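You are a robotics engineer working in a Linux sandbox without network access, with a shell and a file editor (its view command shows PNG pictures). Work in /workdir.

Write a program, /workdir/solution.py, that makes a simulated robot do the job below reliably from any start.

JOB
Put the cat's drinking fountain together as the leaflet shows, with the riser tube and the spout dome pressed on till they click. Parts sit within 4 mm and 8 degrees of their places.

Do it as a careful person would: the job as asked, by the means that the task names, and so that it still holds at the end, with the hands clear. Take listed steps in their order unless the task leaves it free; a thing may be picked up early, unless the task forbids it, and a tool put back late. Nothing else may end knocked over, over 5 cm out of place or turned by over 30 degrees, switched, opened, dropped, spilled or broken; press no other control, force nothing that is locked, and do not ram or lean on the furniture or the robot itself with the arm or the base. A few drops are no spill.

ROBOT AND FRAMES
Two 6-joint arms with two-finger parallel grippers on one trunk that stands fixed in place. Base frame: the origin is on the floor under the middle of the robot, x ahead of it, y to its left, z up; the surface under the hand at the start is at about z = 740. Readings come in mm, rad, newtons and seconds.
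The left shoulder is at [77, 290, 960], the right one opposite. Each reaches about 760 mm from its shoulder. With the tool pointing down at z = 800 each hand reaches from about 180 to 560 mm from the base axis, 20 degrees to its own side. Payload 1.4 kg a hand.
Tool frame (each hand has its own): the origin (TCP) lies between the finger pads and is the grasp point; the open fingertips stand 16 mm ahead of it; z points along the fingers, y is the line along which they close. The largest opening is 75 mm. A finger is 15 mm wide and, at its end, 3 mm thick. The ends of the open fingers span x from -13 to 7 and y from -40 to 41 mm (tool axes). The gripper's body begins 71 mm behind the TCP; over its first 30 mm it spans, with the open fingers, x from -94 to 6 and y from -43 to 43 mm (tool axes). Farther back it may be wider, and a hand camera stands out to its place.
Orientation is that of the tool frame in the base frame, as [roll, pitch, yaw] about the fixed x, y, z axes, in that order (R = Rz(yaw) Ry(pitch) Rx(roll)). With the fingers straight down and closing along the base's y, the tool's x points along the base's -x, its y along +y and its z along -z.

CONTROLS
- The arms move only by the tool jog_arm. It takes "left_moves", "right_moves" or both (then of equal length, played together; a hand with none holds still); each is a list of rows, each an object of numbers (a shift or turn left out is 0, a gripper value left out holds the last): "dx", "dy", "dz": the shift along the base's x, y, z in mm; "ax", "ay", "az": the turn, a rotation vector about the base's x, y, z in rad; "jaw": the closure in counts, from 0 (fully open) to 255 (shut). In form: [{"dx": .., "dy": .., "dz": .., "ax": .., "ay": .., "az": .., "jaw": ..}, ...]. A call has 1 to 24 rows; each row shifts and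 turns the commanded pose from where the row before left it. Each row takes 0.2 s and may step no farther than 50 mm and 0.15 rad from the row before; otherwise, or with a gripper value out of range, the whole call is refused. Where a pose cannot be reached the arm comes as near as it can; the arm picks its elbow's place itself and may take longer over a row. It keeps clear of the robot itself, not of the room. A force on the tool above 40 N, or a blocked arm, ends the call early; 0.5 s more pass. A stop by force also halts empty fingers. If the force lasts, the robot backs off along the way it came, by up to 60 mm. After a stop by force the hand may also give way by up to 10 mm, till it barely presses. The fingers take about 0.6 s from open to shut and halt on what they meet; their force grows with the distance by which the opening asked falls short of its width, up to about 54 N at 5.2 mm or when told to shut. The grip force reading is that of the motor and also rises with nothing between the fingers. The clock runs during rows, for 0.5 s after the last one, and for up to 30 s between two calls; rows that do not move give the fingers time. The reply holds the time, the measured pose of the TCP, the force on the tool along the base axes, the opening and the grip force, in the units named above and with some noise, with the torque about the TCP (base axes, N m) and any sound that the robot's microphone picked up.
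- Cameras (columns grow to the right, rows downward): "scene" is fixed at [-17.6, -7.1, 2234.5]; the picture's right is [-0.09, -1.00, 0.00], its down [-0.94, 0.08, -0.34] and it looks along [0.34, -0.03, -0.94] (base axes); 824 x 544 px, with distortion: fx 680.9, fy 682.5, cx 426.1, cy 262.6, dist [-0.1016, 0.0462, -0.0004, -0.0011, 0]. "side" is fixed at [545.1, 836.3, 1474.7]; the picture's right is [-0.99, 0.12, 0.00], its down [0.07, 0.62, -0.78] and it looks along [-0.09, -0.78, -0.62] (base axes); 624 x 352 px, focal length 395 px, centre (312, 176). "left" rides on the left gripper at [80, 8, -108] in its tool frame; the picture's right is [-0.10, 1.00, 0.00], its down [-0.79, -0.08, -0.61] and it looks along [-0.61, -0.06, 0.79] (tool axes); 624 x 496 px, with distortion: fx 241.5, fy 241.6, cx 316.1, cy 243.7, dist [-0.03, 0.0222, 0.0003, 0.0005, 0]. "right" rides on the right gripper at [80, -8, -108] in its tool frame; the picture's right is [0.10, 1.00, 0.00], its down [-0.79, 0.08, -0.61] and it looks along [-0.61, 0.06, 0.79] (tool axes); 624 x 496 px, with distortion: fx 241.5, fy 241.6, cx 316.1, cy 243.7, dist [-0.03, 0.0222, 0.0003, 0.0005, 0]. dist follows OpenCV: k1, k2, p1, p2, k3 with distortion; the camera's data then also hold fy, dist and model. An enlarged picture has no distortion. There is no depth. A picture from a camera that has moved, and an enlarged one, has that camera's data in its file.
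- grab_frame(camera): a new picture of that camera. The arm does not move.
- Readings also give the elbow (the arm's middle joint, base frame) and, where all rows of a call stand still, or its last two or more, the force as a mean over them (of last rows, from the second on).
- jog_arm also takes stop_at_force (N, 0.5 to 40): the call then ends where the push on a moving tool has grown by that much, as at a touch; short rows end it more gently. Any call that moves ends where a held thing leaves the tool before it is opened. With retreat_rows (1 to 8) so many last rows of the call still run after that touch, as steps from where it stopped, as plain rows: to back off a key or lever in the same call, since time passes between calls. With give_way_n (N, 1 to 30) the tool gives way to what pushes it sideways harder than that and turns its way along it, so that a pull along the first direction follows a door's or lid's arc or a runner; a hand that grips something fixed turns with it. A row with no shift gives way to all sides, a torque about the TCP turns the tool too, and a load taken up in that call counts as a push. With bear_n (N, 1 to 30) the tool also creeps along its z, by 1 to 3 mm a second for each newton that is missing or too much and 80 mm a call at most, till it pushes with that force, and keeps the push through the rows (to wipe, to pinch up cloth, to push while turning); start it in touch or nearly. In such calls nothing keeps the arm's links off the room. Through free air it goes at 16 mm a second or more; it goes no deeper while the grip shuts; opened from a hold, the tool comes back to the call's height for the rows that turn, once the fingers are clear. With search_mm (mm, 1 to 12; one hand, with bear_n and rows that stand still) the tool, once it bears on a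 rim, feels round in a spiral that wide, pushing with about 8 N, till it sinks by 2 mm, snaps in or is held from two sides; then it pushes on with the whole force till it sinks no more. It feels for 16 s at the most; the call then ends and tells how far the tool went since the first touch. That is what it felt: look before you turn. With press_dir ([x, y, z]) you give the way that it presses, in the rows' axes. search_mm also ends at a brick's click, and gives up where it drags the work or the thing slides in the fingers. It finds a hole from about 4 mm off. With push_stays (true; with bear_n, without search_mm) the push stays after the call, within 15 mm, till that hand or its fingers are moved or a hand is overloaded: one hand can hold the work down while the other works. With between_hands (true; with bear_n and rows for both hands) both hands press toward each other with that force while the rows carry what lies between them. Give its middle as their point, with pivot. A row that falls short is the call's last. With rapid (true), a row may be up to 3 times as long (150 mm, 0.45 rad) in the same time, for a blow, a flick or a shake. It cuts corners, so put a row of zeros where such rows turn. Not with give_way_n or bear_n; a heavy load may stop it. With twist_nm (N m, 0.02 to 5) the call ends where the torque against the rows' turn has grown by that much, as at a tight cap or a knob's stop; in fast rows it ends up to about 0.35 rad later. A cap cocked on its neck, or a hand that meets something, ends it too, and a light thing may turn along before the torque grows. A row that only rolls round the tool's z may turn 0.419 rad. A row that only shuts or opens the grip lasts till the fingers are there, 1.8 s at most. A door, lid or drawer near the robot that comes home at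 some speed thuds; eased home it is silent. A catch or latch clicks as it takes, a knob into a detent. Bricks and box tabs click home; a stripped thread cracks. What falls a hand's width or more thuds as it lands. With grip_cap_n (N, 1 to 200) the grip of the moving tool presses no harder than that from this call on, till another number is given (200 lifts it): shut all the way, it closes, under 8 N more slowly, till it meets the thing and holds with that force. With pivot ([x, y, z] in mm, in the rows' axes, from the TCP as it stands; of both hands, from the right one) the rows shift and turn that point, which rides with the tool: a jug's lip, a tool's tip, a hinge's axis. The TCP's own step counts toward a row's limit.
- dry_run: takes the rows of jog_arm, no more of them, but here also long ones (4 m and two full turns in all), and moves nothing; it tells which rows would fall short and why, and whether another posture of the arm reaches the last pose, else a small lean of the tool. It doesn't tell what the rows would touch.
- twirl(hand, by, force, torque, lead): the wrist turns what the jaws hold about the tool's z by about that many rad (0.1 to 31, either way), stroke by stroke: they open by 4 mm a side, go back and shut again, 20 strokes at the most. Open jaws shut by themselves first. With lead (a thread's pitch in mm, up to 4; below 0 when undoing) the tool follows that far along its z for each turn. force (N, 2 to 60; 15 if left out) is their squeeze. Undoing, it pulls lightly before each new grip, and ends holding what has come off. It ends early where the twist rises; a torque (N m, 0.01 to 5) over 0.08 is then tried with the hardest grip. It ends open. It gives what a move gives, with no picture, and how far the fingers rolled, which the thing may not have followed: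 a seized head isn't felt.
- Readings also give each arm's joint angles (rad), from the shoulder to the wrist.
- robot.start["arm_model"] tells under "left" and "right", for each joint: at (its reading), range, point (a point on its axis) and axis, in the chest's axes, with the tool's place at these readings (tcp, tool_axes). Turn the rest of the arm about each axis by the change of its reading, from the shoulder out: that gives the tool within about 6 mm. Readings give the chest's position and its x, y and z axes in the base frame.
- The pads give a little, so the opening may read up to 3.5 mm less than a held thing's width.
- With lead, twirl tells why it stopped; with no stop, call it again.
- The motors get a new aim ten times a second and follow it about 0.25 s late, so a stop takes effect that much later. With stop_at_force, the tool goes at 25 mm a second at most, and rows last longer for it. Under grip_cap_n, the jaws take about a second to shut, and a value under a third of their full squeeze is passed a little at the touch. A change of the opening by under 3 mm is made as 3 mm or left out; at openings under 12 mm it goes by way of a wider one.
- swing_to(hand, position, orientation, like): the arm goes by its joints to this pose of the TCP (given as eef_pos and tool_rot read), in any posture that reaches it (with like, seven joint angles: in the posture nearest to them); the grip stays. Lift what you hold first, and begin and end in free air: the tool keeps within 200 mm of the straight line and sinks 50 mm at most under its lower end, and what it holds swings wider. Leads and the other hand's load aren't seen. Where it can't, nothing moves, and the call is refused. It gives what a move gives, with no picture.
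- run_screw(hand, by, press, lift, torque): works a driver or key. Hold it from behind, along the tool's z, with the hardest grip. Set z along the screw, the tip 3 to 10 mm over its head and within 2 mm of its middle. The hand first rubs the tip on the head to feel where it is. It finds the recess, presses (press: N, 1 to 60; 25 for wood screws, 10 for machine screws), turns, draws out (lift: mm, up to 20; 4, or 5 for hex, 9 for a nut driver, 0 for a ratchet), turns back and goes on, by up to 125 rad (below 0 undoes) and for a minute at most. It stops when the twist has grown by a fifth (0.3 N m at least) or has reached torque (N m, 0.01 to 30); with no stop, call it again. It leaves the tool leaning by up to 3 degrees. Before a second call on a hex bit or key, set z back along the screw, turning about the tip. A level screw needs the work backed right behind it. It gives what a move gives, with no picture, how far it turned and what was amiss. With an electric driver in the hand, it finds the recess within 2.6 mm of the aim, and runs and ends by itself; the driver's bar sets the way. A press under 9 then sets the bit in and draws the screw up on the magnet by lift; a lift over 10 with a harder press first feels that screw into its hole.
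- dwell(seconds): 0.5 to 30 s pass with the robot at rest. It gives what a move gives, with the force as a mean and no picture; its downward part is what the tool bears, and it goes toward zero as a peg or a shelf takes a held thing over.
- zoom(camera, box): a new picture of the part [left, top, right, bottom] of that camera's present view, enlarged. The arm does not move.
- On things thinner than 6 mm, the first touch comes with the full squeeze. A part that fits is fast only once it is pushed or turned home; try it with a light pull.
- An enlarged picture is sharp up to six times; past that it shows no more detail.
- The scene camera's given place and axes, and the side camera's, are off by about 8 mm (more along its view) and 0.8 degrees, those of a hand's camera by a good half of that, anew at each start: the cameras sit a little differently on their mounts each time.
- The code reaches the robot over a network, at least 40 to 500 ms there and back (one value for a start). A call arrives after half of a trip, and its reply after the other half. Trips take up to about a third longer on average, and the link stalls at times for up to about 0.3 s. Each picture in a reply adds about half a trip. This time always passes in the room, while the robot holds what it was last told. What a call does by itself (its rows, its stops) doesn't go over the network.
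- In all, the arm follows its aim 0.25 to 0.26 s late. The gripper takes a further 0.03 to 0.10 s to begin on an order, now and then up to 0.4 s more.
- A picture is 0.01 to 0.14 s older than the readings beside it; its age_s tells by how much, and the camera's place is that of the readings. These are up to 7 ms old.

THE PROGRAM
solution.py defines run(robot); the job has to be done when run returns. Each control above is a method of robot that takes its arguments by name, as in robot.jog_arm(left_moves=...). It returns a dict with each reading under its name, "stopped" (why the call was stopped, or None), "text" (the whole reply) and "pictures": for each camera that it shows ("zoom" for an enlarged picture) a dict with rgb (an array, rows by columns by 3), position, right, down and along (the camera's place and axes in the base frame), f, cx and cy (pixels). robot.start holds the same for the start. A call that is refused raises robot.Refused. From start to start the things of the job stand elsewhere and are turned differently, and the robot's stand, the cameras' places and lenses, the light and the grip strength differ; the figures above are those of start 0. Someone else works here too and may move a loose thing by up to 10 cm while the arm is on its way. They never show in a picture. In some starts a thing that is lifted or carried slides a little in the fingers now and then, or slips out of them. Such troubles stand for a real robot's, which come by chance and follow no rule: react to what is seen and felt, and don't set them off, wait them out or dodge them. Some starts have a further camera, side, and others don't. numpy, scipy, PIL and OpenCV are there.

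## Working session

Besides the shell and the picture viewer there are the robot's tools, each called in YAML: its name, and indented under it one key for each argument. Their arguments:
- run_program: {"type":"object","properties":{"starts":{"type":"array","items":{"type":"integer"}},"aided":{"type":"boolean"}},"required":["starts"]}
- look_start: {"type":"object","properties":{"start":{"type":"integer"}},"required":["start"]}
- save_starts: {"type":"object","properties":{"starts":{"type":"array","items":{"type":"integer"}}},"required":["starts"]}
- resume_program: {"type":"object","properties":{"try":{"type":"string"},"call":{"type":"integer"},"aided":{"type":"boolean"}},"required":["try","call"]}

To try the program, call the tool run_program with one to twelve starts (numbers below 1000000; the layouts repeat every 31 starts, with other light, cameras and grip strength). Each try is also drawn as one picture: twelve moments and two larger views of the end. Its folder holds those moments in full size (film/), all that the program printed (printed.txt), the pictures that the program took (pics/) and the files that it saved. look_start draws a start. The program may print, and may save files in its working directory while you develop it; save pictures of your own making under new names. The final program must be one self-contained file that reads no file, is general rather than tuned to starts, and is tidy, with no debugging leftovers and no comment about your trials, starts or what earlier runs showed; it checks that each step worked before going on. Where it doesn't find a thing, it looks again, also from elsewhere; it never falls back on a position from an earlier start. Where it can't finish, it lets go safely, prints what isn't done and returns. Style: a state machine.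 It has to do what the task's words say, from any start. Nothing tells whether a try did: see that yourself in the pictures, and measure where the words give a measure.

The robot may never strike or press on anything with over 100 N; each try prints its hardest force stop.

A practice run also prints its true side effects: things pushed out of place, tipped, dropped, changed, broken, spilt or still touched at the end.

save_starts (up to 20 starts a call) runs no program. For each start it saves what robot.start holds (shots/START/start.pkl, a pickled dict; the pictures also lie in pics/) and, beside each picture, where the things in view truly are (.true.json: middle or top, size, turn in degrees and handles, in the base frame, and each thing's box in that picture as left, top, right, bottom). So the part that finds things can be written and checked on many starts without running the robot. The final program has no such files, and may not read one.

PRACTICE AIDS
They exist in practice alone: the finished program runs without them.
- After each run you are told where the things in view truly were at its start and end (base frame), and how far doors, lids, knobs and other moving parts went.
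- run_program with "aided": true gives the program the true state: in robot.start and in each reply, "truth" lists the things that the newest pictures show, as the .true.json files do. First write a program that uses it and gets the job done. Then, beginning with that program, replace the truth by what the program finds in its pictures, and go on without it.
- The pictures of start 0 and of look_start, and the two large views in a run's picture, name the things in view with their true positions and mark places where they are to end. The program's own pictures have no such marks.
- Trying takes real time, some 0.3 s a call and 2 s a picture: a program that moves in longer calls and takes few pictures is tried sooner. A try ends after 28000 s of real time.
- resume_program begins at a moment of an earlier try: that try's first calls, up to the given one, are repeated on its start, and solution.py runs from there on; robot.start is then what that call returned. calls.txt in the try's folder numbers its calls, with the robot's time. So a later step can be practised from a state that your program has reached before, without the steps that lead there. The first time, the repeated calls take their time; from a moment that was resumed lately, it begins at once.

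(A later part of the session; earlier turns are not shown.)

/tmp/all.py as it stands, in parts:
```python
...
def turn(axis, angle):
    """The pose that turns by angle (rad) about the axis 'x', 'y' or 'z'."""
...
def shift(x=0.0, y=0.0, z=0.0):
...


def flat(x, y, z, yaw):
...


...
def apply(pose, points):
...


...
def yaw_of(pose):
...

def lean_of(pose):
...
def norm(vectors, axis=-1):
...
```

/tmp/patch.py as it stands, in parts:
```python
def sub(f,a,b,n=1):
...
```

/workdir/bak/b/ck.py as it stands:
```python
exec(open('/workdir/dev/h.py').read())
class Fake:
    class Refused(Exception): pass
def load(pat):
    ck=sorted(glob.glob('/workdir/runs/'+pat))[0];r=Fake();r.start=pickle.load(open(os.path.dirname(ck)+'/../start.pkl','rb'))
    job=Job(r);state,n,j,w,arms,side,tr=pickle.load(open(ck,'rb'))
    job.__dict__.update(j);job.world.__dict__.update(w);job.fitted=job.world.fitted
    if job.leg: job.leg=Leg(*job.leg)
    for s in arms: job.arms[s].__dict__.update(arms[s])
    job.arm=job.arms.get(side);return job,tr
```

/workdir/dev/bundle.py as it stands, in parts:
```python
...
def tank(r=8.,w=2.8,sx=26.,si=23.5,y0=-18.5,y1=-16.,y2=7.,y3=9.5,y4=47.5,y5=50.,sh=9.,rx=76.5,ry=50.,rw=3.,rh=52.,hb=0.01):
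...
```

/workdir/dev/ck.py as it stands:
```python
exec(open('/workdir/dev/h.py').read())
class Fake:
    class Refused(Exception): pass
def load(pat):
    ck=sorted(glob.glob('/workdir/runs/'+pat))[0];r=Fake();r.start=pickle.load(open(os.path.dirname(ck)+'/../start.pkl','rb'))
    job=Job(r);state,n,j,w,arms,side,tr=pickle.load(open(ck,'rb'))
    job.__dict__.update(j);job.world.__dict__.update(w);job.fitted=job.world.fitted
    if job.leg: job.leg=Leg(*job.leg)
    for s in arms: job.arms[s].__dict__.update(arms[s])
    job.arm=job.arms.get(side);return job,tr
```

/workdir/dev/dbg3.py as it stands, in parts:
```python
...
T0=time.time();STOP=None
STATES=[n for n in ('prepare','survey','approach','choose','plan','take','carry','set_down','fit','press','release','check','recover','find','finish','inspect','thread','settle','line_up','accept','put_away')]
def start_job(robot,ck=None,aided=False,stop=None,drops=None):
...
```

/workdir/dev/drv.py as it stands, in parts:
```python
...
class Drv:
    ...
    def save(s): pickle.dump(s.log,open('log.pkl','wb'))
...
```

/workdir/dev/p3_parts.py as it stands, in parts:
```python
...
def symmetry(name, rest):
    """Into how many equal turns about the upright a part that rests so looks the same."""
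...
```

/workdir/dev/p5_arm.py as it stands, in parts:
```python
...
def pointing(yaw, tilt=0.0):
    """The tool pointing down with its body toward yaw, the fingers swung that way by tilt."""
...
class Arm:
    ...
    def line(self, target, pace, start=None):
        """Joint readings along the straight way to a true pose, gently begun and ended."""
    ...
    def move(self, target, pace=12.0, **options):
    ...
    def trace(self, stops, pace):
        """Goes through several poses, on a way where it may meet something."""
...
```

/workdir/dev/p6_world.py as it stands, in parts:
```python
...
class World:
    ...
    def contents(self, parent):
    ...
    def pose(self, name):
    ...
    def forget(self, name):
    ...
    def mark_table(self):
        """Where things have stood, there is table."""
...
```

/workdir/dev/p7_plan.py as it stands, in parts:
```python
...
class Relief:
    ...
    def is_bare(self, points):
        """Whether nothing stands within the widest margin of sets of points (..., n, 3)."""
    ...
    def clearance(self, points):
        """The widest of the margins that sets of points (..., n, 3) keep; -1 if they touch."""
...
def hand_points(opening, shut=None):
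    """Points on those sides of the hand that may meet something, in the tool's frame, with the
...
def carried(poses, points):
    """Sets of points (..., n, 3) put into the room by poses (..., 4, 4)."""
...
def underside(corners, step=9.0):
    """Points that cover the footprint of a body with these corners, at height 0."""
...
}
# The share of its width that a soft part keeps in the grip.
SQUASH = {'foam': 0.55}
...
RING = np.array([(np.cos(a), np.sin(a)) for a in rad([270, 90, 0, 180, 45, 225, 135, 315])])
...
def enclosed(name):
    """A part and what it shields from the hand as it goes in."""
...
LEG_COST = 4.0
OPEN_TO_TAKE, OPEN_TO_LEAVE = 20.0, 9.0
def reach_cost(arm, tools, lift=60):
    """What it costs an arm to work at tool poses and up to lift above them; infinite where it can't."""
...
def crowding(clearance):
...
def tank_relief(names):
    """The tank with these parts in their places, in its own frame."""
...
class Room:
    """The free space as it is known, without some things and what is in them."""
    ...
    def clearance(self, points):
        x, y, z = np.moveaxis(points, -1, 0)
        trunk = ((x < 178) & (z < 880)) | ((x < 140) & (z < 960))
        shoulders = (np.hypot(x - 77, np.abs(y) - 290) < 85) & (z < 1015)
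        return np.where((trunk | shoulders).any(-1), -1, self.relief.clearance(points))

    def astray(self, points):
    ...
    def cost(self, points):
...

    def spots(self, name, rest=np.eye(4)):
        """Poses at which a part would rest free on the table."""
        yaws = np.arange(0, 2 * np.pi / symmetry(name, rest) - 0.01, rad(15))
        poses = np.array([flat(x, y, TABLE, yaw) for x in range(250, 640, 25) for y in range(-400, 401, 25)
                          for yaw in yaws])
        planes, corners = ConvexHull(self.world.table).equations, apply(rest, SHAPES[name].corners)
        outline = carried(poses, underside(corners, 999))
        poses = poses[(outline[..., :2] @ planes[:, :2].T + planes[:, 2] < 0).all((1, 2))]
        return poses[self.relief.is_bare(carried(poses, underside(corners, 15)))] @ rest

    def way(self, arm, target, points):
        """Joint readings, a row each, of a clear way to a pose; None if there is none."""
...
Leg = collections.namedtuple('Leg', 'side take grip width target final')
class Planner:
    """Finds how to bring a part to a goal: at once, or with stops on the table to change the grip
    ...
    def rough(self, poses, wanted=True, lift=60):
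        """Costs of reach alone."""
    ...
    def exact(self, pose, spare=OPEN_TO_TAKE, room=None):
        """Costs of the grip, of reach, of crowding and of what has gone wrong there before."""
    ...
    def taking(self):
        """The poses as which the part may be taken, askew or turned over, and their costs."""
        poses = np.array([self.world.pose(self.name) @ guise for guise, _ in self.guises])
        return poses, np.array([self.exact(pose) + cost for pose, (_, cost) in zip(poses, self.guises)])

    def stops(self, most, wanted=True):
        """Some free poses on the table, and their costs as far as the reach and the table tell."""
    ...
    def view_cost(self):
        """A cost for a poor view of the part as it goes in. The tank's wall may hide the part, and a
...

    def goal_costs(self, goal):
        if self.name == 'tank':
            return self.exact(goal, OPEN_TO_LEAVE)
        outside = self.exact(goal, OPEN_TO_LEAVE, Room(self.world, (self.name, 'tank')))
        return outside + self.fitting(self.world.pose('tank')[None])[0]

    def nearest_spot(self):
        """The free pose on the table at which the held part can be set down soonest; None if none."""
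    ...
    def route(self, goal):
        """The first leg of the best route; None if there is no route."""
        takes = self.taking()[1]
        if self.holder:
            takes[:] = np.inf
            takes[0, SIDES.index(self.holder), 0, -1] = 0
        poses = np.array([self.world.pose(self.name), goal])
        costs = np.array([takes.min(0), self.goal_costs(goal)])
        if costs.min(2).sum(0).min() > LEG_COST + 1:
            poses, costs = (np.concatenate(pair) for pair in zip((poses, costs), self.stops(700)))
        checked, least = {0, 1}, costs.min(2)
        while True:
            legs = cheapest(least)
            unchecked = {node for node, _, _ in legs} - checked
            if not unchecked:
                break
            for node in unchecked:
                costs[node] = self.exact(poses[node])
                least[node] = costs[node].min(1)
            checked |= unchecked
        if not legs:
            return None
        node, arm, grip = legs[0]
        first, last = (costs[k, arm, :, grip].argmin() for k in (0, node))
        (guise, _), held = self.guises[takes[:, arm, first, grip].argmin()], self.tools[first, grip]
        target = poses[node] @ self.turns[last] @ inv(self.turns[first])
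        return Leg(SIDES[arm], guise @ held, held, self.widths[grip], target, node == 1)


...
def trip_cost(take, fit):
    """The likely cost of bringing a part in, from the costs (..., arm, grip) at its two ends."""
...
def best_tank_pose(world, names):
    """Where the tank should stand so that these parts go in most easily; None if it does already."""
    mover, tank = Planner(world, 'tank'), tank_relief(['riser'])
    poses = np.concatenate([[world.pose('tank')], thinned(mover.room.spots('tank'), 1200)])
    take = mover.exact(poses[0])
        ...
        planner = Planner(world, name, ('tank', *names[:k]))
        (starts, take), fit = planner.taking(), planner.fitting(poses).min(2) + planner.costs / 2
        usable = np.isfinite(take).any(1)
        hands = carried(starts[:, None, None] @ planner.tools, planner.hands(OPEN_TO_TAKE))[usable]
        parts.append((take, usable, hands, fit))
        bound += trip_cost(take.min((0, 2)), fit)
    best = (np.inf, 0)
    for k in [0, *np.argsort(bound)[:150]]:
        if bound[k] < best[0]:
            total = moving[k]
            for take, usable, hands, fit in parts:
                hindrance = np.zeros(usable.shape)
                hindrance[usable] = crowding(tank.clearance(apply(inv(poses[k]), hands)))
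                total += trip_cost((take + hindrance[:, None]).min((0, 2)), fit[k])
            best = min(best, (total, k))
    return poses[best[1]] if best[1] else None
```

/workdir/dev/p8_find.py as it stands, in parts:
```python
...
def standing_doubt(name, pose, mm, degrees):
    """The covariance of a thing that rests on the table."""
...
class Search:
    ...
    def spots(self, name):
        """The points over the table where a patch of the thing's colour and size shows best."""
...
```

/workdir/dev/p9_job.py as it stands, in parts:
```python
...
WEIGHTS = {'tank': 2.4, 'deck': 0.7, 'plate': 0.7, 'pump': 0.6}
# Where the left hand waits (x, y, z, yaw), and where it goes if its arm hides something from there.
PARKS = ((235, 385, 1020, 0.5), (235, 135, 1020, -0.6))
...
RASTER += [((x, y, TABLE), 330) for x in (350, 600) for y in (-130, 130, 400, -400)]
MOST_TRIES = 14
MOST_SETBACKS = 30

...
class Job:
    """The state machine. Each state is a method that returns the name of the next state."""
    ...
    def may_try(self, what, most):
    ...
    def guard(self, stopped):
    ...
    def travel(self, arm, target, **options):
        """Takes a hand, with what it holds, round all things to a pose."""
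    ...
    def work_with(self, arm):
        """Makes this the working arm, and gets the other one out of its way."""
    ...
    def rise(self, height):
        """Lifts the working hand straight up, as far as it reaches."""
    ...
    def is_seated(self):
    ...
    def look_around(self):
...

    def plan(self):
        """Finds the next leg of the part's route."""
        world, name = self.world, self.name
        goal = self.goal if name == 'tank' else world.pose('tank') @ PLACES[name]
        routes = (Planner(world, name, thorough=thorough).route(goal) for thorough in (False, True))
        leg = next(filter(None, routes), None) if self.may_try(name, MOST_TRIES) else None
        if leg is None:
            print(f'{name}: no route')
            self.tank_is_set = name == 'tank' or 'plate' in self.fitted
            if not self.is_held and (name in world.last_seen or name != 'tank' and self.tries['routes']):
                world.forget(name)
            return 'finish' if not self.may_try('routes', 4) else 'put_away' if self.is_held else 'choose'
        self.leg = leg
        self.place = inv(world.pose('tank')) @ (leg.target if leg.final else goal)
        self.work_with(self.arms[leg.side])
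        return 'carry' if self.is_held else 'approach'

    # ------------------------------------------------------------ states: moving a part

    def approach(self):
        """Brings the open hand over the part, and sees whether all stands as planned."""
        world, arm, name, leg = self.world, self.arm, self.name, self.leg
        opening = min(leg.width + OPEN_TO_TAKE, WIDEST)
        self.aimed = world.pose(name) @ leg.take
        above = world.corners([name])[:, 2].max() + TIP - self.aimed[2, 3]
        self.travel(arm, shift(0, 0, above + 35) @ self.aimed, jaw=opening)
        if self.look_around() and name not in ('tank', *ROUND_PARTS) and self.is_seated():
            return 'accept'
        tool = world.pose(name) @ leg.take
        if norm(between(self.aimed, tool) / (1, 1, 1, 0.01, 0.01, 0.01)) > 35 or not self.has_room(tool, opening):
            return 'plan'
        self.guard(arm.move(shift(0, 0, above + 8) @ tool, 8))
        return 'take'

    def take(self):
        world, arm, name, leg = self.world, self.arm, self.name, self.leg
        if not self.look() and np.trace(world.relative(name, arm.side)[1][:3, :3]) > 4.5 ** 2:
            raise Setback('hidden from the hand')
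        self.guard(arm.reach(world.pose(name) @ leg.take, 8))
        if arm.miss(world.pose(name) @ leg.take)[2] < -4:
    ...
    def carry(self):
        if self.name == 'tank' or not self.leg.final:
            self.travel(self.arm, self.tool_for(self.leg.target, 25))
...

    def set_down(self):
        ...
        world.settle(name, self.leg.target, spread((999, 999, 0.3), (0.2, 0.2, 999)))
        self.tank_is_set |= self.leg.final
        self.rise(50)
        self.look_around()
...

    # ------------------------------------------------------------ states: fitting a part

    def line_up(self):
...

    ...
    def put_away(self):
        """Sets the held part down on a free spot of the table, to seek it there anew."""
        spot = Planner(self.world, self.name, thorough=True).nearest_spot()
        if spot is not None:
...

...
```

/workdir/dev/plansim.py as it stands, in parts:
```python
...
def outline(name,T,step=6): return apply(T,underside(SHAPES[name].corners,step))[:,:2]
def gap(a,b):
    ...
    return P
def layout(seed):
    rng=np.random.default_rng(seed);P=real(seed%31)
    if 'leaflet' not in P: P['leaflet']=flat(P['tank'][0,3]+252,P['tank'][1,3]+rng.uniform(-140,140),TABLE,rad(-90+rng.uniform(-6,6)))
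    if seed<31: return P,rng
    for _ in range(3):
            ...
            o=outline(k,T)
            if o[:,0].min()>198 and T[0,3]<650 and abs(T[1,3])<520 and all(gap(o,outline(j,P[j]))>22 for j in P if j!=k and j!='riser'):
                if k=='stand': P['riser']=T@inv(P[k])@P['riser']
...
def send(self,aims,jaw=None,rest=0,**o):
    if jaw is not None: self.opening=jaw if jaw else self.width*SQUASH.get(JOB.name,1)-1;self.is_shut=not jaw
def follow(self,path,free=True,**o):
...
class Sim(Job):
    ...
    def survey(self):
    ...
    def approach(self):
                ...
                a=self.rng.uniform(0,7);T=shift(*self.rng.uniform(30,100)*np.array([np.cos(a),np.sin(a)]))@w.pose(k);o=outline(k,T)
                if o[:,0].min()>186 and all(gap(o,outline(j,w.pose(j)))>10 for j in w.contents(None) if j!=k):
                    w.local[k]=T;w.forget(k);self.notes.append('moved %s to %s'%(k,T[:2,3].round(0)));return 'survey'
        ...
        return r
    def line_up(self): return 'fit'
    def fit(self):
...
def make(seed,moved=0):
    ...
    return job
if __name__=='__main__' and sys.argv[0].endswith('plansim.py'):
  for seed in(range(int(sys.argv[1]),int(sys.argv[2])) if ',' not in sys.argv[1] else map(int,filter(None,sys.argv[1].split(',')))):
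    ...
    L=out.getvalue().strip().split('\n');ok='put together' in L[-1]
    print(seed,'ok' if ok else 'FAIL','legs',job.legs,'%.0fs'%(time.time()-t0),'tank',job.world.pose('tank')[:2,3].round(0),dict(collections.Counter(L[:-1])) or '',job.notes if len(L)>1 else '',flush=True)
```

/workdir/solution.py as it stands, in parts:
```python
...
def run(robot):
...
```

```bash
cd /workdir; cat /tmp/patch.py; python - <<'P'
exec(open('/tmp/patch.py').read())
sub('dev/plansim.py',"""    if 'leaflet' not in P: P['leaflet']=flat(P['tank'][0,3]+252,P['tank'][1,3]+rng.uniform(-140,140),TABLE,rad(-90+rng.uniform(-6,6)))
""","""    global EDGE;EDGE=max(min(outline(k,P[k])[:,0].min() for k in P)-10,190)
    if seed%31 in LF: P.setdefault('leaflet',LF[seed%31])
    if 'leaflet' not in P:
        T=flat(EDGE+510,P['tank'][1,3]+rng.uniform(-140,140),TABLE,rad(-90+rng.uniform(-6,6)))
        while min(gap(outline('leaflet',T),outline(j,P[j])) for j in P)<45: T=shift(10)@T
        P['leaflet']=T
""")
sub('dev/plansim.py',"def layout(seed):","LF=pickle.load(open('/workdir/dev/leaflets.pkl','rb'))\ndef layout(seed):")
sub('dev/plansim.py',"o[:,0].min()>198 and T[0,3]<650 and abs(T[1,3])<520 and all(gap(o,outline(j,P[j]))>22 for","o[:,0].min()>EDGE+5 and T[0,3]<650 and abs(T[1,3])<520 and all(gap(o,outline(j,P[j]))>(32 if j=='leaflet' else 21) for")
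sub('dev/plansim.py',"o[:,0].min()>186 and","o[:,0].min()>EDGE-4 and")
sub('dev/p7_plan.py',"""        x, y, z = np.moveaxis(points, -1, 0)
        trunk = ((x < 178) & (z < 880)) | ((x < 140) & (z < 960))
        shoulders = (np.hypot(x - 77, np.abs(y) - 290) < 85) & (z < 1015)
        return np.where((trunk | shoulders).any(-1), -1, self.relief.clearance(points))
""","""        x, y, z = np.moveaxis(points, -1, 0)
        trunk = np.maximum(x - 167, z - 855).min(-1) / 2
        shoulders = (np.hypot(x - 77, np.abs(y) - 290) < 85) & (z < 1015)
        return np.where(shoulders.any(-1), -1, np.minimum(trunk, self.relief.clearance(points)))
""")
sub('dev/p7_plan.py',"""        parts.append((take, usable, hands, fit))
        bound += trip_cost(take.min((0, 2)), fit)
    best = (np.inf, 0)
    for k in [0, *np.argsort(bound)[:150]]:
        if bound[k] < best[0]:
            total = moving[k]
            for take, usable, hands, fit in parts:
                hindrance = np.zeros(usable.shape)
                hindrance[usable] = crowding(tank.clearance(apply(inv(poses[k]), hands)))
                total += trip_cost((take + hindrance[:, None]).min((0, 2)), fit[k])
            best = min(best, (total, k))
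    return poses[best[1]] if best[1] else None
""","""        leaving = carried(PLACES[name] @ planner.tools, planner.hands(OPEN_TO_LEAVE))
        parts.append((planner.room, take, usable, hands, leaving, fit))
        bound += trip_cost(take.min((0, 2)), fit.min(2))
    best = (np.inf, 0)
    for k in [0, *np.argsort(bound)[:250]]:
        if bound[k] < best[0]:
            total = moving[k]
            for room, take, usable, hands, leaving, fit in parts:
                fitting = np.isfinite(fit[k]).any(0)
                by_tank, by_room = np.zeros(usable.shape), np.zeros(fitting.shape)
                by_tank[usable] = crowding(tank.clearance(apply(inv(poses[k]), hands)))
                by_room[fitting] = room.cost(apply(poses[k], leaving[fitting]))
                total += trip_cost((take + by_tank[:, None]).min((0, 2)), (fit[k] + by_room).min(1))
            best = min(best, (total, k))
    return poses[best[1]] if best[1] else None
""")
sub('dev/p7_plan.py',"planner.fitting(poses).min(2) + planner.costs / 2","planner.fitting(poses) + planner.costs / 2")
P
export OMP_NUM_THREADS=1; (timeout 570 python dev/plansim.py 45 70 > /tmp/s1.txt 2>&1 &); timeout 570 python dev/plansim.py 27 45; sleep 60; cat /tmp/s1.txt
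```

```text
def sub(f,a,b,n=1):
    p='/workdir/dev/'+f;s=open(p).read()
    assert s.count(a)>=1,(f,a[:60],'missing')
    assert s.count(a)==n,(f,a[:60],s.count(a))
    open(p,'w').write(s.replace(a,b))
27 ok legs 9 10s tank [319.  50.]  
28 ok legs 9 10s tank [327. -78.]  
29 ok legs 10 10s tank [425.  73.]  
30 ok legs 9 10s tank [427.  51.]  
31 ok legs 10 12s tank [525. 126.]  
32 ok legs 10 10s tank [354. -27.]  
33 FAIL legs 3 33s tank [399.  52.] {'cover: no route': 5} []
34 ok legs 10 15s tank [450.  76.]  
35 FAIL legs 0 28s tank [450. 112.] {'pump: no route': 5} []
36 FAIL legs 3 28s tank [544. -24.] {'foam: no route': 5} []
37 ok legs 9 11s tank [401.  46.]  
38 ok legs 11 13s tank [449. -26.]  
39 ok legs 9 11s tank [348.  51.]  
40 ok legs 9 10s tank [421.  50.]  
41 ok legs 9 10s tank [477.  36.]  
42 ok legs 10 11s tank [ 378. -123.]  
43 ok legs 9 11s tank [450.  47.]  
44 ok legs 9 11s tank [424.   1.]  
45 ok legs 11 13s tank [450. 101.]  
46 FAIL legs 1 35s tank [ 401. -103.] {'pump: no route': 5} []
47 ok legs 9 11s tank [400. -23.]  
48 ok legs 10 10s tank [352. -97.]  
49 ok legs 9 9s tank [348.  -2.]  
50 ok legs 10 10s tank [372. -23.]  
51 FAIL legs 7 13s tank [427.  27.] {'filter: no route': 5} []
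52 ok legs 9 8s tank [400.  30.]  
53 ok legs 9 9s tank [400.  26.]  
54 ok legs 9 14s tank [ 473. -156.]  
55 ok legs 10 12s tank [427.  24.]  
56 ok legs 11 14s tank [480.   7.]  
57 FAIL legs 4 47s tank [377.  28.] {'cover: no route': 5} []
58 ok legs 9 11s tank [374.  26.]  
59 ok legs 9 13s tank [352. -50.]  
60 ok legs 10 10s tank [408. 121.]  
61 ok legs 9 11s tank [450.  47.]  
62 FAIL legs 4 42s tank [426.   2.] {'cover: no route': 5} []
63 ok legs 11 12s tank [373. -22.]  Traceback (most recent call last):
  File "<stdin>", line 2, in <module>
  File "<string>", line 2, in sub
FileNotFoundError: [Errno 2] No such file or directory: '/workdir/dev/dev/plansim.py'
```

```bash
cd /workdir; pkill -f plansim; python - <<'P'
exec(open('/tmp/patch.py').read())
sub('plansim.py',"""    if 'leaflet' not in P: P['leaflet']=flat(P['tank'][0,3]+252,P['tank'][1,3]+rng.uniform(-140,140),TABLE,rad(-90+rng.uniform(-6,6)))
""","""    global EDGE;EDGE=max(min(outline(k,P[k])[:,0].min() for k in P)-10,190)
    if seed%31 in LF: P.setdefault('leaflet',LF[seed%31])
    if 'leaflet' not in P:
        T=flat(EDGE+510,P['tank'][1,3]+rng.uniform(-140,140),TABLE,rad(-90+rng.uniform(-6,6)))
        while min(gap(outline('leaflet',T),outline(j,P[j])) for j in P)<45: T=shift(10)@T
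        P['leaflet']=T
""")
sub('plansim.py',"def layout(seed):","LF=pickle.load(open('/workdir/dev/leaflets.pkl','rb'))\ndef layout(seed):")
sub('plansim.py',"o[:,0].min()>198 and T[0,3]<650 and abs(T[1,3])<520 and all(gap(o,outline(j,P[j]))>22 for","o[:,0].min()>EDGE+5 and T[0,3]<650 and abs(T[1,3])<520 and all(gap(o,outline(j,P[j]))>(32 if j=='leaflet' else 21) for")
sub('plansim.py',"o[:,0].min()>186 and","o[:,0].min()>EDGE-4 and")
sub('plansim.py',"""job.notes if len(L)>1 else '',flush=True)""","""job.notes if len(L)>1 else '',flush=True)
    if not ok: diagnose(job,seed)""")
sub('plansim.py',"if __name__==","""def diagnose(job,seed):
    w=job.world;job.survey();n=[k for k in PLACES if k not in job.fitted][0];p=Planner(w,n,thorough=True);g=w.pose('tank')@PLACES[n]
    O={k:outline(k,w.pose(k)) for k in w.contents(None)}
    print('    ',n,w.pose(n)[:2,3].round(0),'yaw %.0f'%deg(yaw_of(w.pose(n))),'take',p.taking()[1].min((0,2,3)).round(1),'reach',p.rough(w.pose(n)[None]).min((0,2,3)).round(1),'fit',p.fitting(w.pose('tank')[None])[0].min((1,2)).round(1),'goal',p.goal_costs(g).min((1,2)).round(1),
      'near',[(k,int(d)) for d,k in sorted((gap(O[k],outline(n,w.pose(n))),k) for k in O if k!=n)[:3]],'tank take',Planner(w,'tank').exact(w.pose('tank')).min((1,2)).round(1),flush=True)
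    im=np.full((1300,1000,3),255,np.uint8)
    for k in w.contents(None):
        c=ConvexHull(O[k]);q=O[k][c.vertices];cv2.polylines(im,[np.int32(np.c_[q[:,0],650-q[:,1]])],True,(0,0,255) if k==n else(0,0,0),2);cv2.putText(im,k,(int(q[:,0].mean())-25,650-int(q[:,1].mean())),0,.8,(0,0,0),2)
    cv2.line(im,(167,0),(167,1300),(0,0,0),2);cv2.imwrite('/tmp/lay%d.png'%seed,cv2.resize(im,None,fx=.4,fy=.4,interpolation=cv2.INTER_AREA))
if __name__==""")
sub('p7_plan.py',"""        x, y, z = np.moveaxis(points, -1, 0)
        trunk = ((x < 178) & (z < 880)) | ((x < 140) & (z < 960))
        shoulders = (np.hypot(x - 77, np.abs(y) - 290) < 85) & (z < 1015)
        return np.where((trunk | shoulders).any(-1), -1, self.relief.clearance(points))
""","""        x, y, z = np.moveaxis(points, -1, 0)
        trunk = np.maximum(x - 167, z - 855).min(-1) / 2
        shoulders = (np.hypot(x - 77, np.abs(y) - 290) < 85) & (z < 1015)
        return np.where(shoulders.any(-1), -1, np.minimum(trunk, self.relief.clearance(points)))
""")
sub('p7_plan.py',"""        parts.append((take, usable, hands, fit))
        bound += trip_cost(take.min((0, 2)), fit)
    best = (np.inf, 0)
    for k in [0, *np.argsort(bound)[:150]]:
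        if bound[k] < best[0]:
            total = moving[k]
            for take, usable, hands, fit in parts:
                hindrance = np.zeros(usable.shape)
                hindrance[usable] = crowding(tank.clearance(apply(inv(poses[k]), hands)))
                total += trip_cost((take + hindrance[:, None]).min((0, 2)), fit[k])
            best = min(best, (total, k))
    return poses[best[1]] if best[1] else None
""","""        leaving = carried(PLACES[name] @ planner.tools, planner.hands(OPEN_TO_LEAVE))
        parts.append((planner.room, take, usable, hands, leaving, fit))
        bound += trip_cost(take.min((0, 2)), fit.min(2))
    best = (np.inf, 0)
    for k in [0, *np.argsort(bound)[:250]]:
        if bound[k] < best[0]:
            total = moving[k]
            for room, take, usable, hands, leaving, fit in parts:
                fitting = np.isfinite(fit[k]).any(0)
                by_tank, by_room = np.zeros(usable.shape), np.zeros(fitting.shape)
                by_tank[usable] = crowding(tank.clearance(apply(inv(poses[k]), hands)))
                by_room[fitting] = room.cost(apply(poses[k], leaving[fitting]))
                total += trip_cost((take + by_tank[:, None]).min((0, 2)), (fit[k] + by_room).min(1))
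            best = min(best, (total, k))
    return poses[best[1]] if best[1] else None
""")
sub('p7_plan.py',"planner.fitting(poses).min(2) + planner.costs / 2","planner.fitting(poses) + planner.costs / 2")
P
export OMP_NUM_THREADS=1; (timeout 570 python dev/plansim.py 62 93 > /tmp/s1.txt 2>&1 &); timeout 570 python dev/plansim.py 31 62; cat /tmp/s1.txt
```

```text
31 ok legs 12 27s tank [450.   3.] {'foam: no route': 1} []
32 ok legs 11 12s tank [378. -23.]  
33 ok legs 10 13s tank [452. 103.]  
34 ok legs 10 10s tank [401.  21.]  
35 ok legs 13 22s tank [446. 178.]  
36 ok legs 12 14s tank [524. -29.]  
37 ok legs 9 15s tank [368.  -3.]  
38 ok legs 9 13s tank [449.  21.]  
39 ok legs 9 11s tank [406.   1.]  
40 ok legs 9 8s tank [374. 104.]  
41 ok legs 9 12s tank [474.  74.]  
42 ok legs 11 12s tank [ 450. -148.]  
43 ok legs 10 11s tank [451.   2.]  
44 FAIL legs 4 38s tank [452.   4.] {'cover: no route': 5} []
     cover [623. 206.] yaw -3 take [inf inf] reach [inf inf] fit [2.  2.1] goal [2.  2.6] near [('deck', 81), ('leaflet', 85), ('tank', 131)] tank take [0. 0.]
45 ok legs 9 10s tank [473.  48.]  
46 ok legs 11 12s tank [ 447. -149.]  
47 ok legs 11 11s tank [421.  23.]  
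48 FAIL legs 4 24s tank [523.  70.] {'foam: no route': 5} []
     foam [402. -11.] yaw -164 take [0.4 0.4] reach [0. 0.] fit [inf inf] goal [inf inf] near [('tank', 21), ('cover', 64), ('plate', 87)] tank take [0.  0.4]
49 ok legs 9 10s tank [424.  25.]  
50 ok legs 9 9s tank [426. -23.]  
51 ok legs 11 12s tank [421.   1.]  
52 ok legs 9 9s tank [428.  -2.]  
53 ok legs 9 12s tank [377.  -4.]  
54 ok legs 10 13s tank [ 500. -123.]  
55 ok legs 9 16s tank [397.  74.]  
56 ok legs 10 15s tank [478. -53.]  
57 ok legs 12 13s tank [552. 171.]  
58 ok legs 9 11s tank [424.  28.]  
59 ok legs 9 15s tank [352. -50.]  
60 ok legs 10 14s tank [493. 107.]  
61 ok legs 9 14s tank [450.  47.]  
62 FAIL legs 4 52s tank [429.   2.] {'cover: no route': 5} []
     cover [639. 283.] yaw 175 take [inf inf] reach [inf inf] fit [0.7 1.9] goal [1.1 2. ] near [('leaflet', 70), ('deck', 71), ('filter', 191)] tank take [0. 0.]
63 ok legs 11 12s tank [ 425. -150.]  
64 ok legs 13 14s tank [481.  98.]  
65 ok legs 9 11s tank [377. -23.]  
66 ok legs 15 25s tank [476.  77.]  
67 ok legs 12 14s tank [499.  56.]  
68 ok legs 9 14s tank [397.  54.]  
69 ok legs 11 13s tank [504. 120.]  
70 ok legs 10 13s tank [427.   1.]  
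71 ok legs 11 10s tank [419.  99.]  
72 ok legs 9 11s tank [377. -73.]  
73 ok legs 11 10s tank [ 378. -125.]  
74 ok legs 9 11s tank [499. 124.]  
75 ok legs 10 11s tank [450.  -1.]  
76 ok legs 9 11s tank [481.  74.]  
77 ok legs 12 13s tank [ 453. -100.]  
78 ok legs 11 11s tank [412.  24.]  
79 FAIL legs 3 22s tank [551.  28.] {'foam: no route': 5} []
     foam [388.  20.] yaw -90 take [0. 0.] reach [0. 0.] fit [inf inf] goal [inf inf] near [('cover', 47), ('tank', 63), ('plate', 101)] tank take [0.3 0.4]
80 ok legs 9 12s tank [378.  49.]  
81 ok legs 9 10s tank [423.  -2.]  
82 ok legs 9 10s tank [397.  22.]  
83 ok legs 9 11s tank [426.  48.]  
84 ok legs 9 11s tank [420.   0.]  
85 ok legs 11 23s tank [ 498. -102.]  
86 ok legs 9 13s tank [474.  74.]  
87 ok legs 10 12s tank [ 473. -151.]  
88 ok legs 11 11s tank [507. 122.]  
89 ok legs 10 14s tank [374.  49.]  
90 ok legs 9 16s tank [346. -53.]  
91 ok legs 9 12s tank [504. 108.]  
```

```bash
cd /workdir; cat > /tmp/t32.py <<'P'
import sys;sys.argv=['x'];exec(open('/workdir/dev/plansim.py').read())
job=make(48);w=job.world;w.mark_table()
for name in('pump','foam','cover'):
    p=Planner(w,name);order=list(PLACES);relief=tank_relief([o for o in order[:order.index(name)] if o not in enclosed(name)])
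    print(name,'clear',np.min([relief.clearance(carried(PLACES[name]@p.tools@turn('y',tip),h)) for h in map(p.hands,(0,OPEN_TO_LEAVE)) for tip in rad([-3,3])],0))
    print('view',p.view_cost().round(1))
    for x in(350,450,500,550):
        print(x,np.array([p.fitting(flat(x,0,TABLE,rad(a))[None])[0].min() for a in range(0,360,15)]).round(0))
import builtins
_b=best_tank_pose
def best_tank_pose(w,n):
    r=_b(w,n);print('  best',n[0],w.pose('tank')[:2,3].round(0),round(deg(yaw_of(w.pose('tank')))),'->',None if r is None else (r[:2,3],round(deg(yaw_of(r)))),len(Room(w,['tank']).spots('tank')));return r
for s in(48,79):
    job=make(s);job.run()
P
OMP_NUM_THREADS=1 python /tmp/t32.py; python -c "
from PIL import Image
M=Image.new('RGB',(1600,520),'white')
for i,s in enumerate((44,62,48,79)): M.paste(Image.open('/tmp/lay%d.png'%s),(400*i,0))
M.save('/tmp/m.png')"
```

```text
pump clear [[-1 -1 -1  0  8  5 -1 -1 -1  5  8  5 -1  2  8  3 -1 -1 -1  5  8 -1 -1 -1 -1 -1  0 -1 -1 -1 -1 -1  0 -1 -1 -1 -1 -1  0 -1 -1 -1 -1 -1  0 -1 -1 -1]]
view [[0.  0.  0.  0.3 5.  5.  0.  0.  0.  1.  5.  5.  0.  0.4 5.  5.  5.  5.  0.  0.7 5.  5.  5.  5.  0.  0.  0.  4.9 5.  5.  0.  0.  0.  5.  5.  5.  0.  0.  0.  4.9 5.
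  5.  0.  0.  0.  5.  5.  5. ]]
350 [1. 1. 1. 1. 1. 1. 1. 1. 1. 1. 1. 1. 1. 1. 1. 1. 1. 1. 1. 1. 1. 1. 1. 1.]
450 [1. 1. 2. 2. 2. 2. 2. 2. 2. 2. 2. 1. 1. 1. 1. 1. 1. 1. 1. 1. 1. 1. 1. 1.]
500 [5. 6. 6. 6. 6. 6. 6. 6. 6. 6. 6. 6. 5. 5. 2. 2. 2. 2. 2. 2. 2. 2. 2. 5.]
550 [ 7. inf  7.  7.  7.  7.  8.  7.  7.  7.  7. inf  7.  5.  5.  5.  5.  5.  5.  5.  5.  5.  5.  5.]
foam clear [[-1 -1  1  3  5 -1 -1 -1 -1 -1 -1 -1]
 [-1 -1  1  2 -1 -1 -1 -1 -1 -1 -1 -1]]
view [[0.  0.1 0.5 5.  5.  5.  0.  0.  0.  5.  5.  5. ]
 [0.  0.1 0.  5.  5.  5.  0.  0.  0.  5.  5.  5. ]]
350 [6. 6. 6. 6. 6. 6. 6. 6. 6. 6. 6. 6. 6. 6. 6. 6. 6. 6. 6. 6. 6. 6. 6. 6.]
450 [6. 6. 6. 7. 7. 7. 7. 7. 7. 7. 6. 6. 6. 6. 6. 6. 6. 6. 6. 6. 6. 6. 6. 6.]
500 [ 7. inf inf inf inf inf inf inf inf inf inf inf  7.  6.  6.  6.  6.  6.  6.  6.  6.  6.  6.  6.]
550 [inf inf inf inf inf inf inf inf inf inf inf inf inf inf inf inf inf inf inf inf inf inf inf inf]
cover clear [[-1 -1  3 12 12  3 -1 -1  3 12 12 -1 -1 -1 12 12  5 -1 -1 -1 12 12  2 -1 -1  1 12  5 -1 -1 -1 12  8 -1 -1 -1]]
view [[0.1 0.1 0.1 2.3 5.  5.  0.1 0.1 0.3 3.  5.  5.  0.1 0.1 0.7 4.3 5.  5.  0.1 0.8 2.  5.  5.  5.  0.1 1.4 2.9 5.  5.  5.  0.1 1.6 3.4 5.  5.  5. ]]
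350 [1. 1. 1. 1. 1. 2. 2. 2. 1. 1. 1. 1. 1. 1. 1. 1. 1. 1. 1. 1. 1. 1. 1. 1.]
450 [1. 1. 2. 2. 2. 2. 2. 2. 2. 2. 2. 1. 1. 1. 1. 1. 1. 1. 1. 1. 1. 1. 1. 1.]
500 [5. 5. 4. 4. 4. 4. 5. 4. 4. 4. 4. 5. 5. 3. 3. 3. 3. 3. 3. 3. 3. 3. 3. 3.]
550 [8. 7. 6. 6. 6. 6. 6. 6. 6. 6. 6. 7. 8. 6. 5. 5. 5. 5. 5. 5. 5. 5. 5. 6.]
  best pump [587.  56.] -66 -> (array([525.,  75.]), 90) 130
foam: no route
  best foam [523.  70.] 90 -> None 130
foam: no route
  best foam [523.  70.] 90 -> None 130
foam: no route
  best foam [523.  70.] 90 -> None 130
foam: no route
  best foam [523.  70.] 90 -> None 130
foam: no route
Not fitted: foam, cover, riser, deck, filter, plate, dome
  best pump [604.  55.] 100 -> (array([550.,  25.]), 75) 92
foam: no route
  best foam [551.  28.] 75 -> None 92
foam: no route
  best foam [551.  28.] 75 -> None 92
foam: no route
  best foam [551.  28.] 75 -> None 92
foam: no route
  best foam [551.  28.] 75 -> None 92
foam: no route
Not fitted: foam, cover, riser, deck, filter, plate, dome
```

View /tmp/m.png

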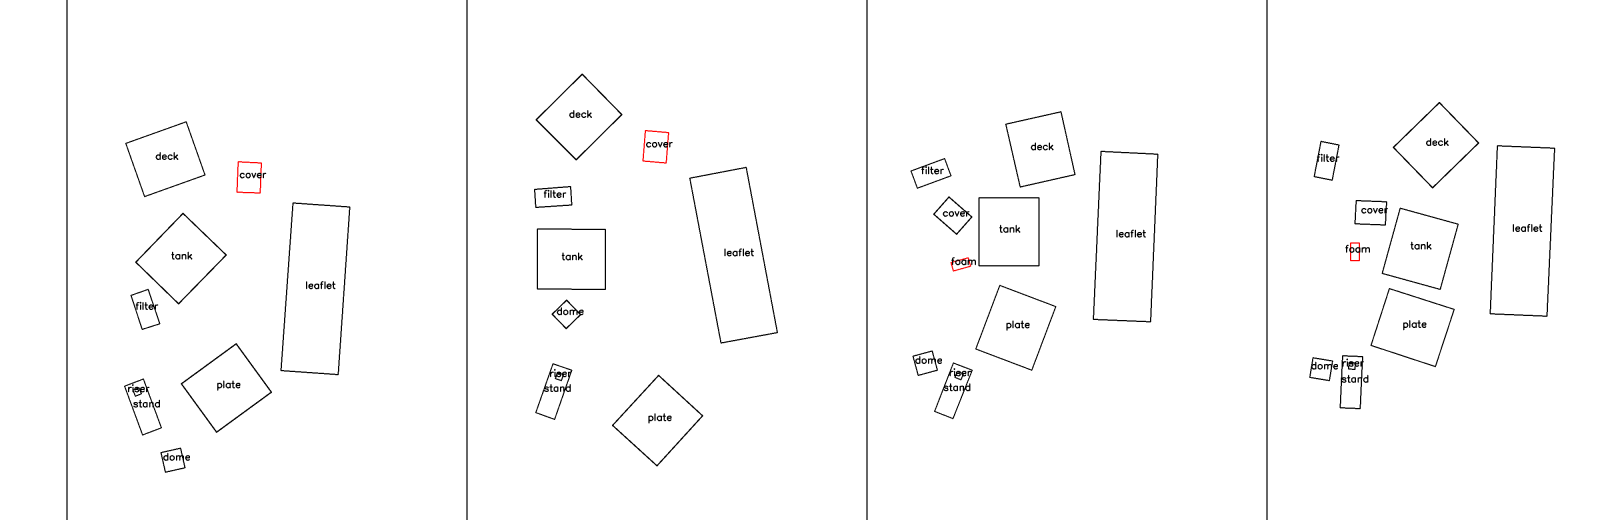

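```bash
cd /workdir; python - <<'P'
exec(open('/tmp/patch.py').read())
f='p7_plan.py'
sub(f,'''    def spots(self, name, rest=np.eye(4)):
        """Poses at which a part would rest free on the table."""
        yaws = np.arange(0, 2 * np.pi / symmetry(name, rest) - 0.01, rad(15))
        poses = np.array([flat(x, y, TABLE, yaw) for x in range(250, 640, 25) for y in range(-400, 401, 25)
                          for yaw in yaws])
        planes, corners = ConvexHull(self.world.table).equations, apply(rest, SHAPES[name].corners)
        outline = carried(poses, underside(corners, 999))
        poses = poses[(outline[..., :2] @ planes[:, :2].T + planes[:, 2] < 0).all((1, 2))]
        return poses[self.relief.is_bare(carried(poses, underside(corners, 15)))] @ rest
''','''    def is_on_table(self, points):
        planes = ConvexHull(self.world.table).equations
        return (points[..., :2] @ planes[:, :2].T + planes[:, 2] < 0).all((-2, -1))

    def spots(self, name, rest=np.eye(4)):
        """Poses at which a part would rest free on the table."""
        yaws = np.arange(0, 2 * np.pi / symmetry(name, rest) - 0.01, rad(15))
        poses = np.array([flat(x, y, TABLE, yaw) for x in range(250, 640, 25) for y in range(-400, 401, 25)
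                          for yaw in yaws])
        corners = apply(rest, SHAPES[name].corners)
        poses = poses[self.is_on_table(carried(poses, underside(corners, 999)))]
        return poses[self.relief.is_bare(carried(poses, underside(corners, 15)))] @ rest
''')
sub(f,'''        """The poses as which the part may be taken, askew or turned over, and their costs."""
        poses = np.array([self.world.pose(self.name) @ guise for guise, _ in self.guises])
        return poses, np.array([self.exact(pose) + cost for pose, (_, cost) in zip(poses, self.guises)])
''','''        """The poses as which the part may be taken, askew or turned over, and their costs. For a part
        that is held there is only the grip that holds it."""
        poses = np.array([self.world.pose(self.name) @ guise for guise, _ in self.guises])
        costs = np.array([self.exact(pose) + cost for pose, (_, cost) in zip(poses, self.guises)])
        if self.holder:
            costs[:] = np.inf
            costs[0, SIDES.index(self.holder), 0, -1] = 0
        return poses, costs
''')
s=open('/workdir/dev/'+f).read()
a=s.index("    def goal_costs(self, goal):");b=s.index("        if costs.min(2).sum(0).min() > LEG_COST + 1:")
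s=s[:a]+'''    def free_spot(self, shunned=None):
        """The free pose on the table to which one leg brings the part most easily, and well away
        from a point that is to be shunned; None if there is none."""
        start = self.taking()[1].min((0, 2))[:, None]
        spots, costs = self.stops(1500, np.isfinite(start).any(0))
        costs = (costs + start).min((1, 3)) + 3 * (1 - spots[:, 2, 2:3])
        costs += norm(spots[:, :2, 3] - self.world.pose(self.name)[:2, 3])[:, None] / 100
        if shunned is not None:
            costs += np.maximum(300 - norm(spots[:, :2, 3] - shunned), 0)[:, None] / 15
        for k, spin in zip(*np.unravel_index(np.argsort(costs, None)[:200], costs.shape)):
            if np.isfinite(costs[k, spin] + (self.exact(spots[k]) + start)[:, spin].min()):
                return spots[k] @ self.turns[spin]
        return None

    def drag(self):
        """The leg on which the shut fingertips, pressed on the part's top, slide it to where it is
        easiest to take; None if there is none."""
        pose, corners, best = self.world.pose(self.name), SHAPES[self.name].corners, (np.inf, None)
        touches = np.array([shift(0, 0, corners[:, 2].max()) @ pointing(rad(yaw), rad(tilt)) @ shift(0, 0, -TIP)
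                            for yaw in ROUND for tilt in (0, 18, 36)])
        for (side, arm), step in itertools.product(self.world.arms.items(), np.r_[40 * RING, 70 * RING]):
            poses = np.array([shift(*step * share) @ pose for share in (0, 0.5, 1)])
            swept, tools = carried(poses[1:], underside(corners) + (0, 0, 10)), poses[:, None] @ touches
            if self.room.is_on_table(swept[-1]) and self.room.relief.clearance(swept).min() >= 5:
                costs = (reach_cost(arm, tools) + self.room.cost(carried(tools, hand_points(0)))).max(0)
                costs += self.exact(poses[-1]).min() + norm(step) / 100
                if costs.min() < best[0]:
                    best = costs.min(), Leg(side, touches[costs.argmin()], None, 0, poses[-1], False)
        return best[1]

    def goal_costs(self, spot):
        """The pose in the tank, or else on that spot of the table, and the costs of leaving the part there."""
        if spot is not None:
            return spot, self.exact(spot, OPEN_TO_LEAVE)
        tank = self.world.pose('tank')
        outside = self.exact(tank @ PLACES[self.name], OPEN_TO_LEAVE, Room(self.world, (self.name, 'tank')))
        return tank @ PLACES[self.name], outside + self.fitting(tank[None])[0]

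    def route(self, spot):
        """The first leg of the best route into the tank, or else to that spot; None if there is no route."""
        takes, (goal, leaving) = self.taking()[1], self.goal_costs(spot)
        poses, costs = np.array([self.world.pose(self.name), goal]), np.array([takes.min(0), leaving])
'''+s[b:]
open('/workdir/dev/'+f,'w').write(s)
sub(f,"# The share of its width","# Parts that can be gripped in one direction only, and may be dragged by their flat tops.\nDRAGGED = ('cover', 'filter')\n# The share of its width")
f='p9_job.py'
s=open('/workdir/dev/'+f).read()
a=s.index("    def plan(self):");b=s.index("    # ------------------------------------------------------------ states: moving a part")
s=s[:a]+'''    def plan(self):
        """Finds the next leg of the part's route."""
        world, name = self.world, self.name
        routes = (Planner(world, name, thorough=thorough).route(self.goal) for thorough in (False, True))
        leg = next(filter(None, routes), None) if self.may_try(name, MOST_TRIES) else None
        if leg is None:
            print(f'{name}: no route')
            self.tank_is_set = name == 'tank' or 'plate' in self.fitted
            return 'finish' if not self.may_try('routes', MOST_ROUTES) else 'put_away' if self.is_held else 'unblock'
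        self.leg = leg
        self.place = inv(world.pose('tank')) @ leg.target if leg.final else PLACES.get(name)
        self.work_with(self.arms[leg.side])
        return 'carry' if self.is_held else 'approach'

    def unblock(self):
        """With no route for the part, it tries in turn: another place for the tank, a fresh look at the
        part, and then dragging it or moving another part out of the way."""
        world, name = self.world, self.name
        self.tries['blocked', name] += 1
        if self.goal is not None or self.tries['blocked', name] in (1, 2, 5):
            if name in world.last_seen or self.tries['blocked', name] > 1:
                world.forget(name)
            return 'choose'
        planner, pose = Planner(world, name, thorough=True), world.pose(name)
        is_stuck = np.isinf(planner.taking()[1]).all()
        self.leg = planner.drag() if is_stuck and name in DRAGGED and lean_of(pose) < 0.1 else None
        if self.leg:
            return 'drag'
        middle = pose[:2, 3] if is_stuck else (world.pose('tank')[:2, 3] + 2 * BEST_REACH) / 3
        loose = set(world.contents(None)) - {'tank', 'riser', *FIXTURES}
        for other in sorted(loose, key=lambda other: norm(world.corners([other])[:, :2] - middle).min())[:4]:
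            self.goal = Planner(world, other).free_spot(middle)
            if self.goal is not None and norm(self.goal[:2, 3] - world.pose(other)[:2, 3]) > 50:
                self.name = other
                return 'plan'
        world.forget(name)
        return 'choose'

'''+s[b:]
open('/workdir/dev/'+f,'w').write(s)
sub(f,"MOST_TRIES = 14\n","# Where on the table both hands work best.\nBEST_REACH = np.array([400, 0])\nMOST_TRIES = 14\nMOST_ROUTES = 12\n")
sub(f,"if self.look_around() and name not in ('tank', *ROUND_PARTS) and self.is_seated():","if self.look_around() and self.goal is None and name not in ROUND_PARTS and self.is_seated():")
sub(f,"if self.name == 'tank' or not self.leg.final:","if self.goal is not None or not self.leg.final:")
sub(f,"self.tank_is_set |= self.leg.final\n","self.tank_is_set |= self.leg.final and name == 'tank'\n")
sub(f,".nearest_spot()",".free_spot()")
sub(f,'''    # ------------------------------------------------------------ states: fitting a part
''','''    def drag(self):
        """Presses the shut fingertips on the part's top and slides it over the table."""
        world, arm, leg = self.world, self.arms[self.leg.side], self.leg
        step = shift(*leg.target[:2, 3] - world.pose(self.name)[:2, 3])
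        self.work_with(arm)
        self.travel(arm, shift(0, 0, 40) @ world.pose(self.name) @ leg.take, jaw=40)
        self.look_around()
        tool = world.pose(self.name) @ leg.take
        self.guard(arm.move(shift(0, 0, 12) @ tool, 8, jaw=0))
        arm.width, arm.load = 0.0, (-DRAG_PRESS, (0, 0, TIP))
        stopped = arm.trace([tool, step @ tool], 3)
        arm.load = 0.0, np.zeros(3)
        self.guard(stopped)
        self.rise(50)
        world.put(self.name, None, leg.target, standing_doubt(self.name, leg.target, 15, 15))
        self.fresh.append(self.name)
        return 'inspect'

    # ------------------------------------------------------------ states: fitting a part
''')
sub(f,"# Where the left hand waits","DRAG_PRESS = 4.0\n# Where the left hand waits")
sub('dbg3.py',"'accept','put_away')","'accept','put_away','unblock','drag')")
sub('plansim.py',"p.goal_costs(g).min((1,2))","p.goal_costs(None)[1].min((1,2))")
sub('plansim.py',"    def line_up(self)","    def drag(self):\n        self.notes.append('drag');return Job.drag(self)\n    def line_up(self)")
sub('plansim.py',"self.opening=jaw if jaw else self.width*SQUASH.get(JOB.name,1)-1","self.opening=jaw if jaw else max(self.width*SQUASH.get(JOB.name,1)-1,0)")
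P
export OMP_NUM_THREADS=1; (timeout 570 python dev/plansim.py 44,48 > /tmp/s1.txt 2>&1 &); timeout 570 python dev/plansim.py 62,79,31; cat /tmp/s1.txt
```

```text
62 ok legs 10 51s tank [429.   2.] {'cover: no route': 3} ['drag']
79 ok legs 12 26s tank [377. -55.] {'foam: no route': 3} []
31 ok legs 12 32s tank [450.   3.] {'foam: no route': 1} []
44 ok legs 10 43s tank [452.   4.] {'cover: no route': 3} ['drag']
48 ok legs 14 30s tank [372. -49.] {'foam: no route': 3} []
```

```bash
cd /workdir; (OMP_NUM_THREADS=1 nohup python dev/plansim.py 93 250 2 > /tmp/s1.txt 2>&1 &); cat > solution.py <<'P'
for _f in('h','dbg2','dbg3'): exec(open('/workdir/dev/%s.py'%_f).read())
TODO=['cover','filter','cover','filter'];LAST=[]
def choose(self):
    if LAST:
        n,a,want=LAST.pop();b=TRUTH[n];print(n,a['centre'],a['yaw'],'->',b['centre'],b['yaw'],'tilt',b['tilt'],'moved',np.subtract(b['centre'],a['centre'])[:2],'wanted',want)
    while TODO:
        self.name=TODO.pop(0);p=Planner(self.world,self.name);rng=np.random.default_rng(len(TODO));ex=p.exact
        p.exact=lambda T:ex(T)+rng.uniform(0,3)-norm(T[:2,3]-self.world.pose(self.name)[:2,3])/20
        self.leg=p.drag()
        if self.leg:
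            LAST.append((self.name,TRUTH[self.name],'%s tilt %.0f'%((self.leg.target[:2,3]-self.world.pose(self.name)[:2,3]).round(0),180-deg(lean_of(self.leg.take)))));return 'drag'
    return 'finish'
Job.choose=choose
def run(robot): start_job(robot)
P
```

```text
(no output)
```

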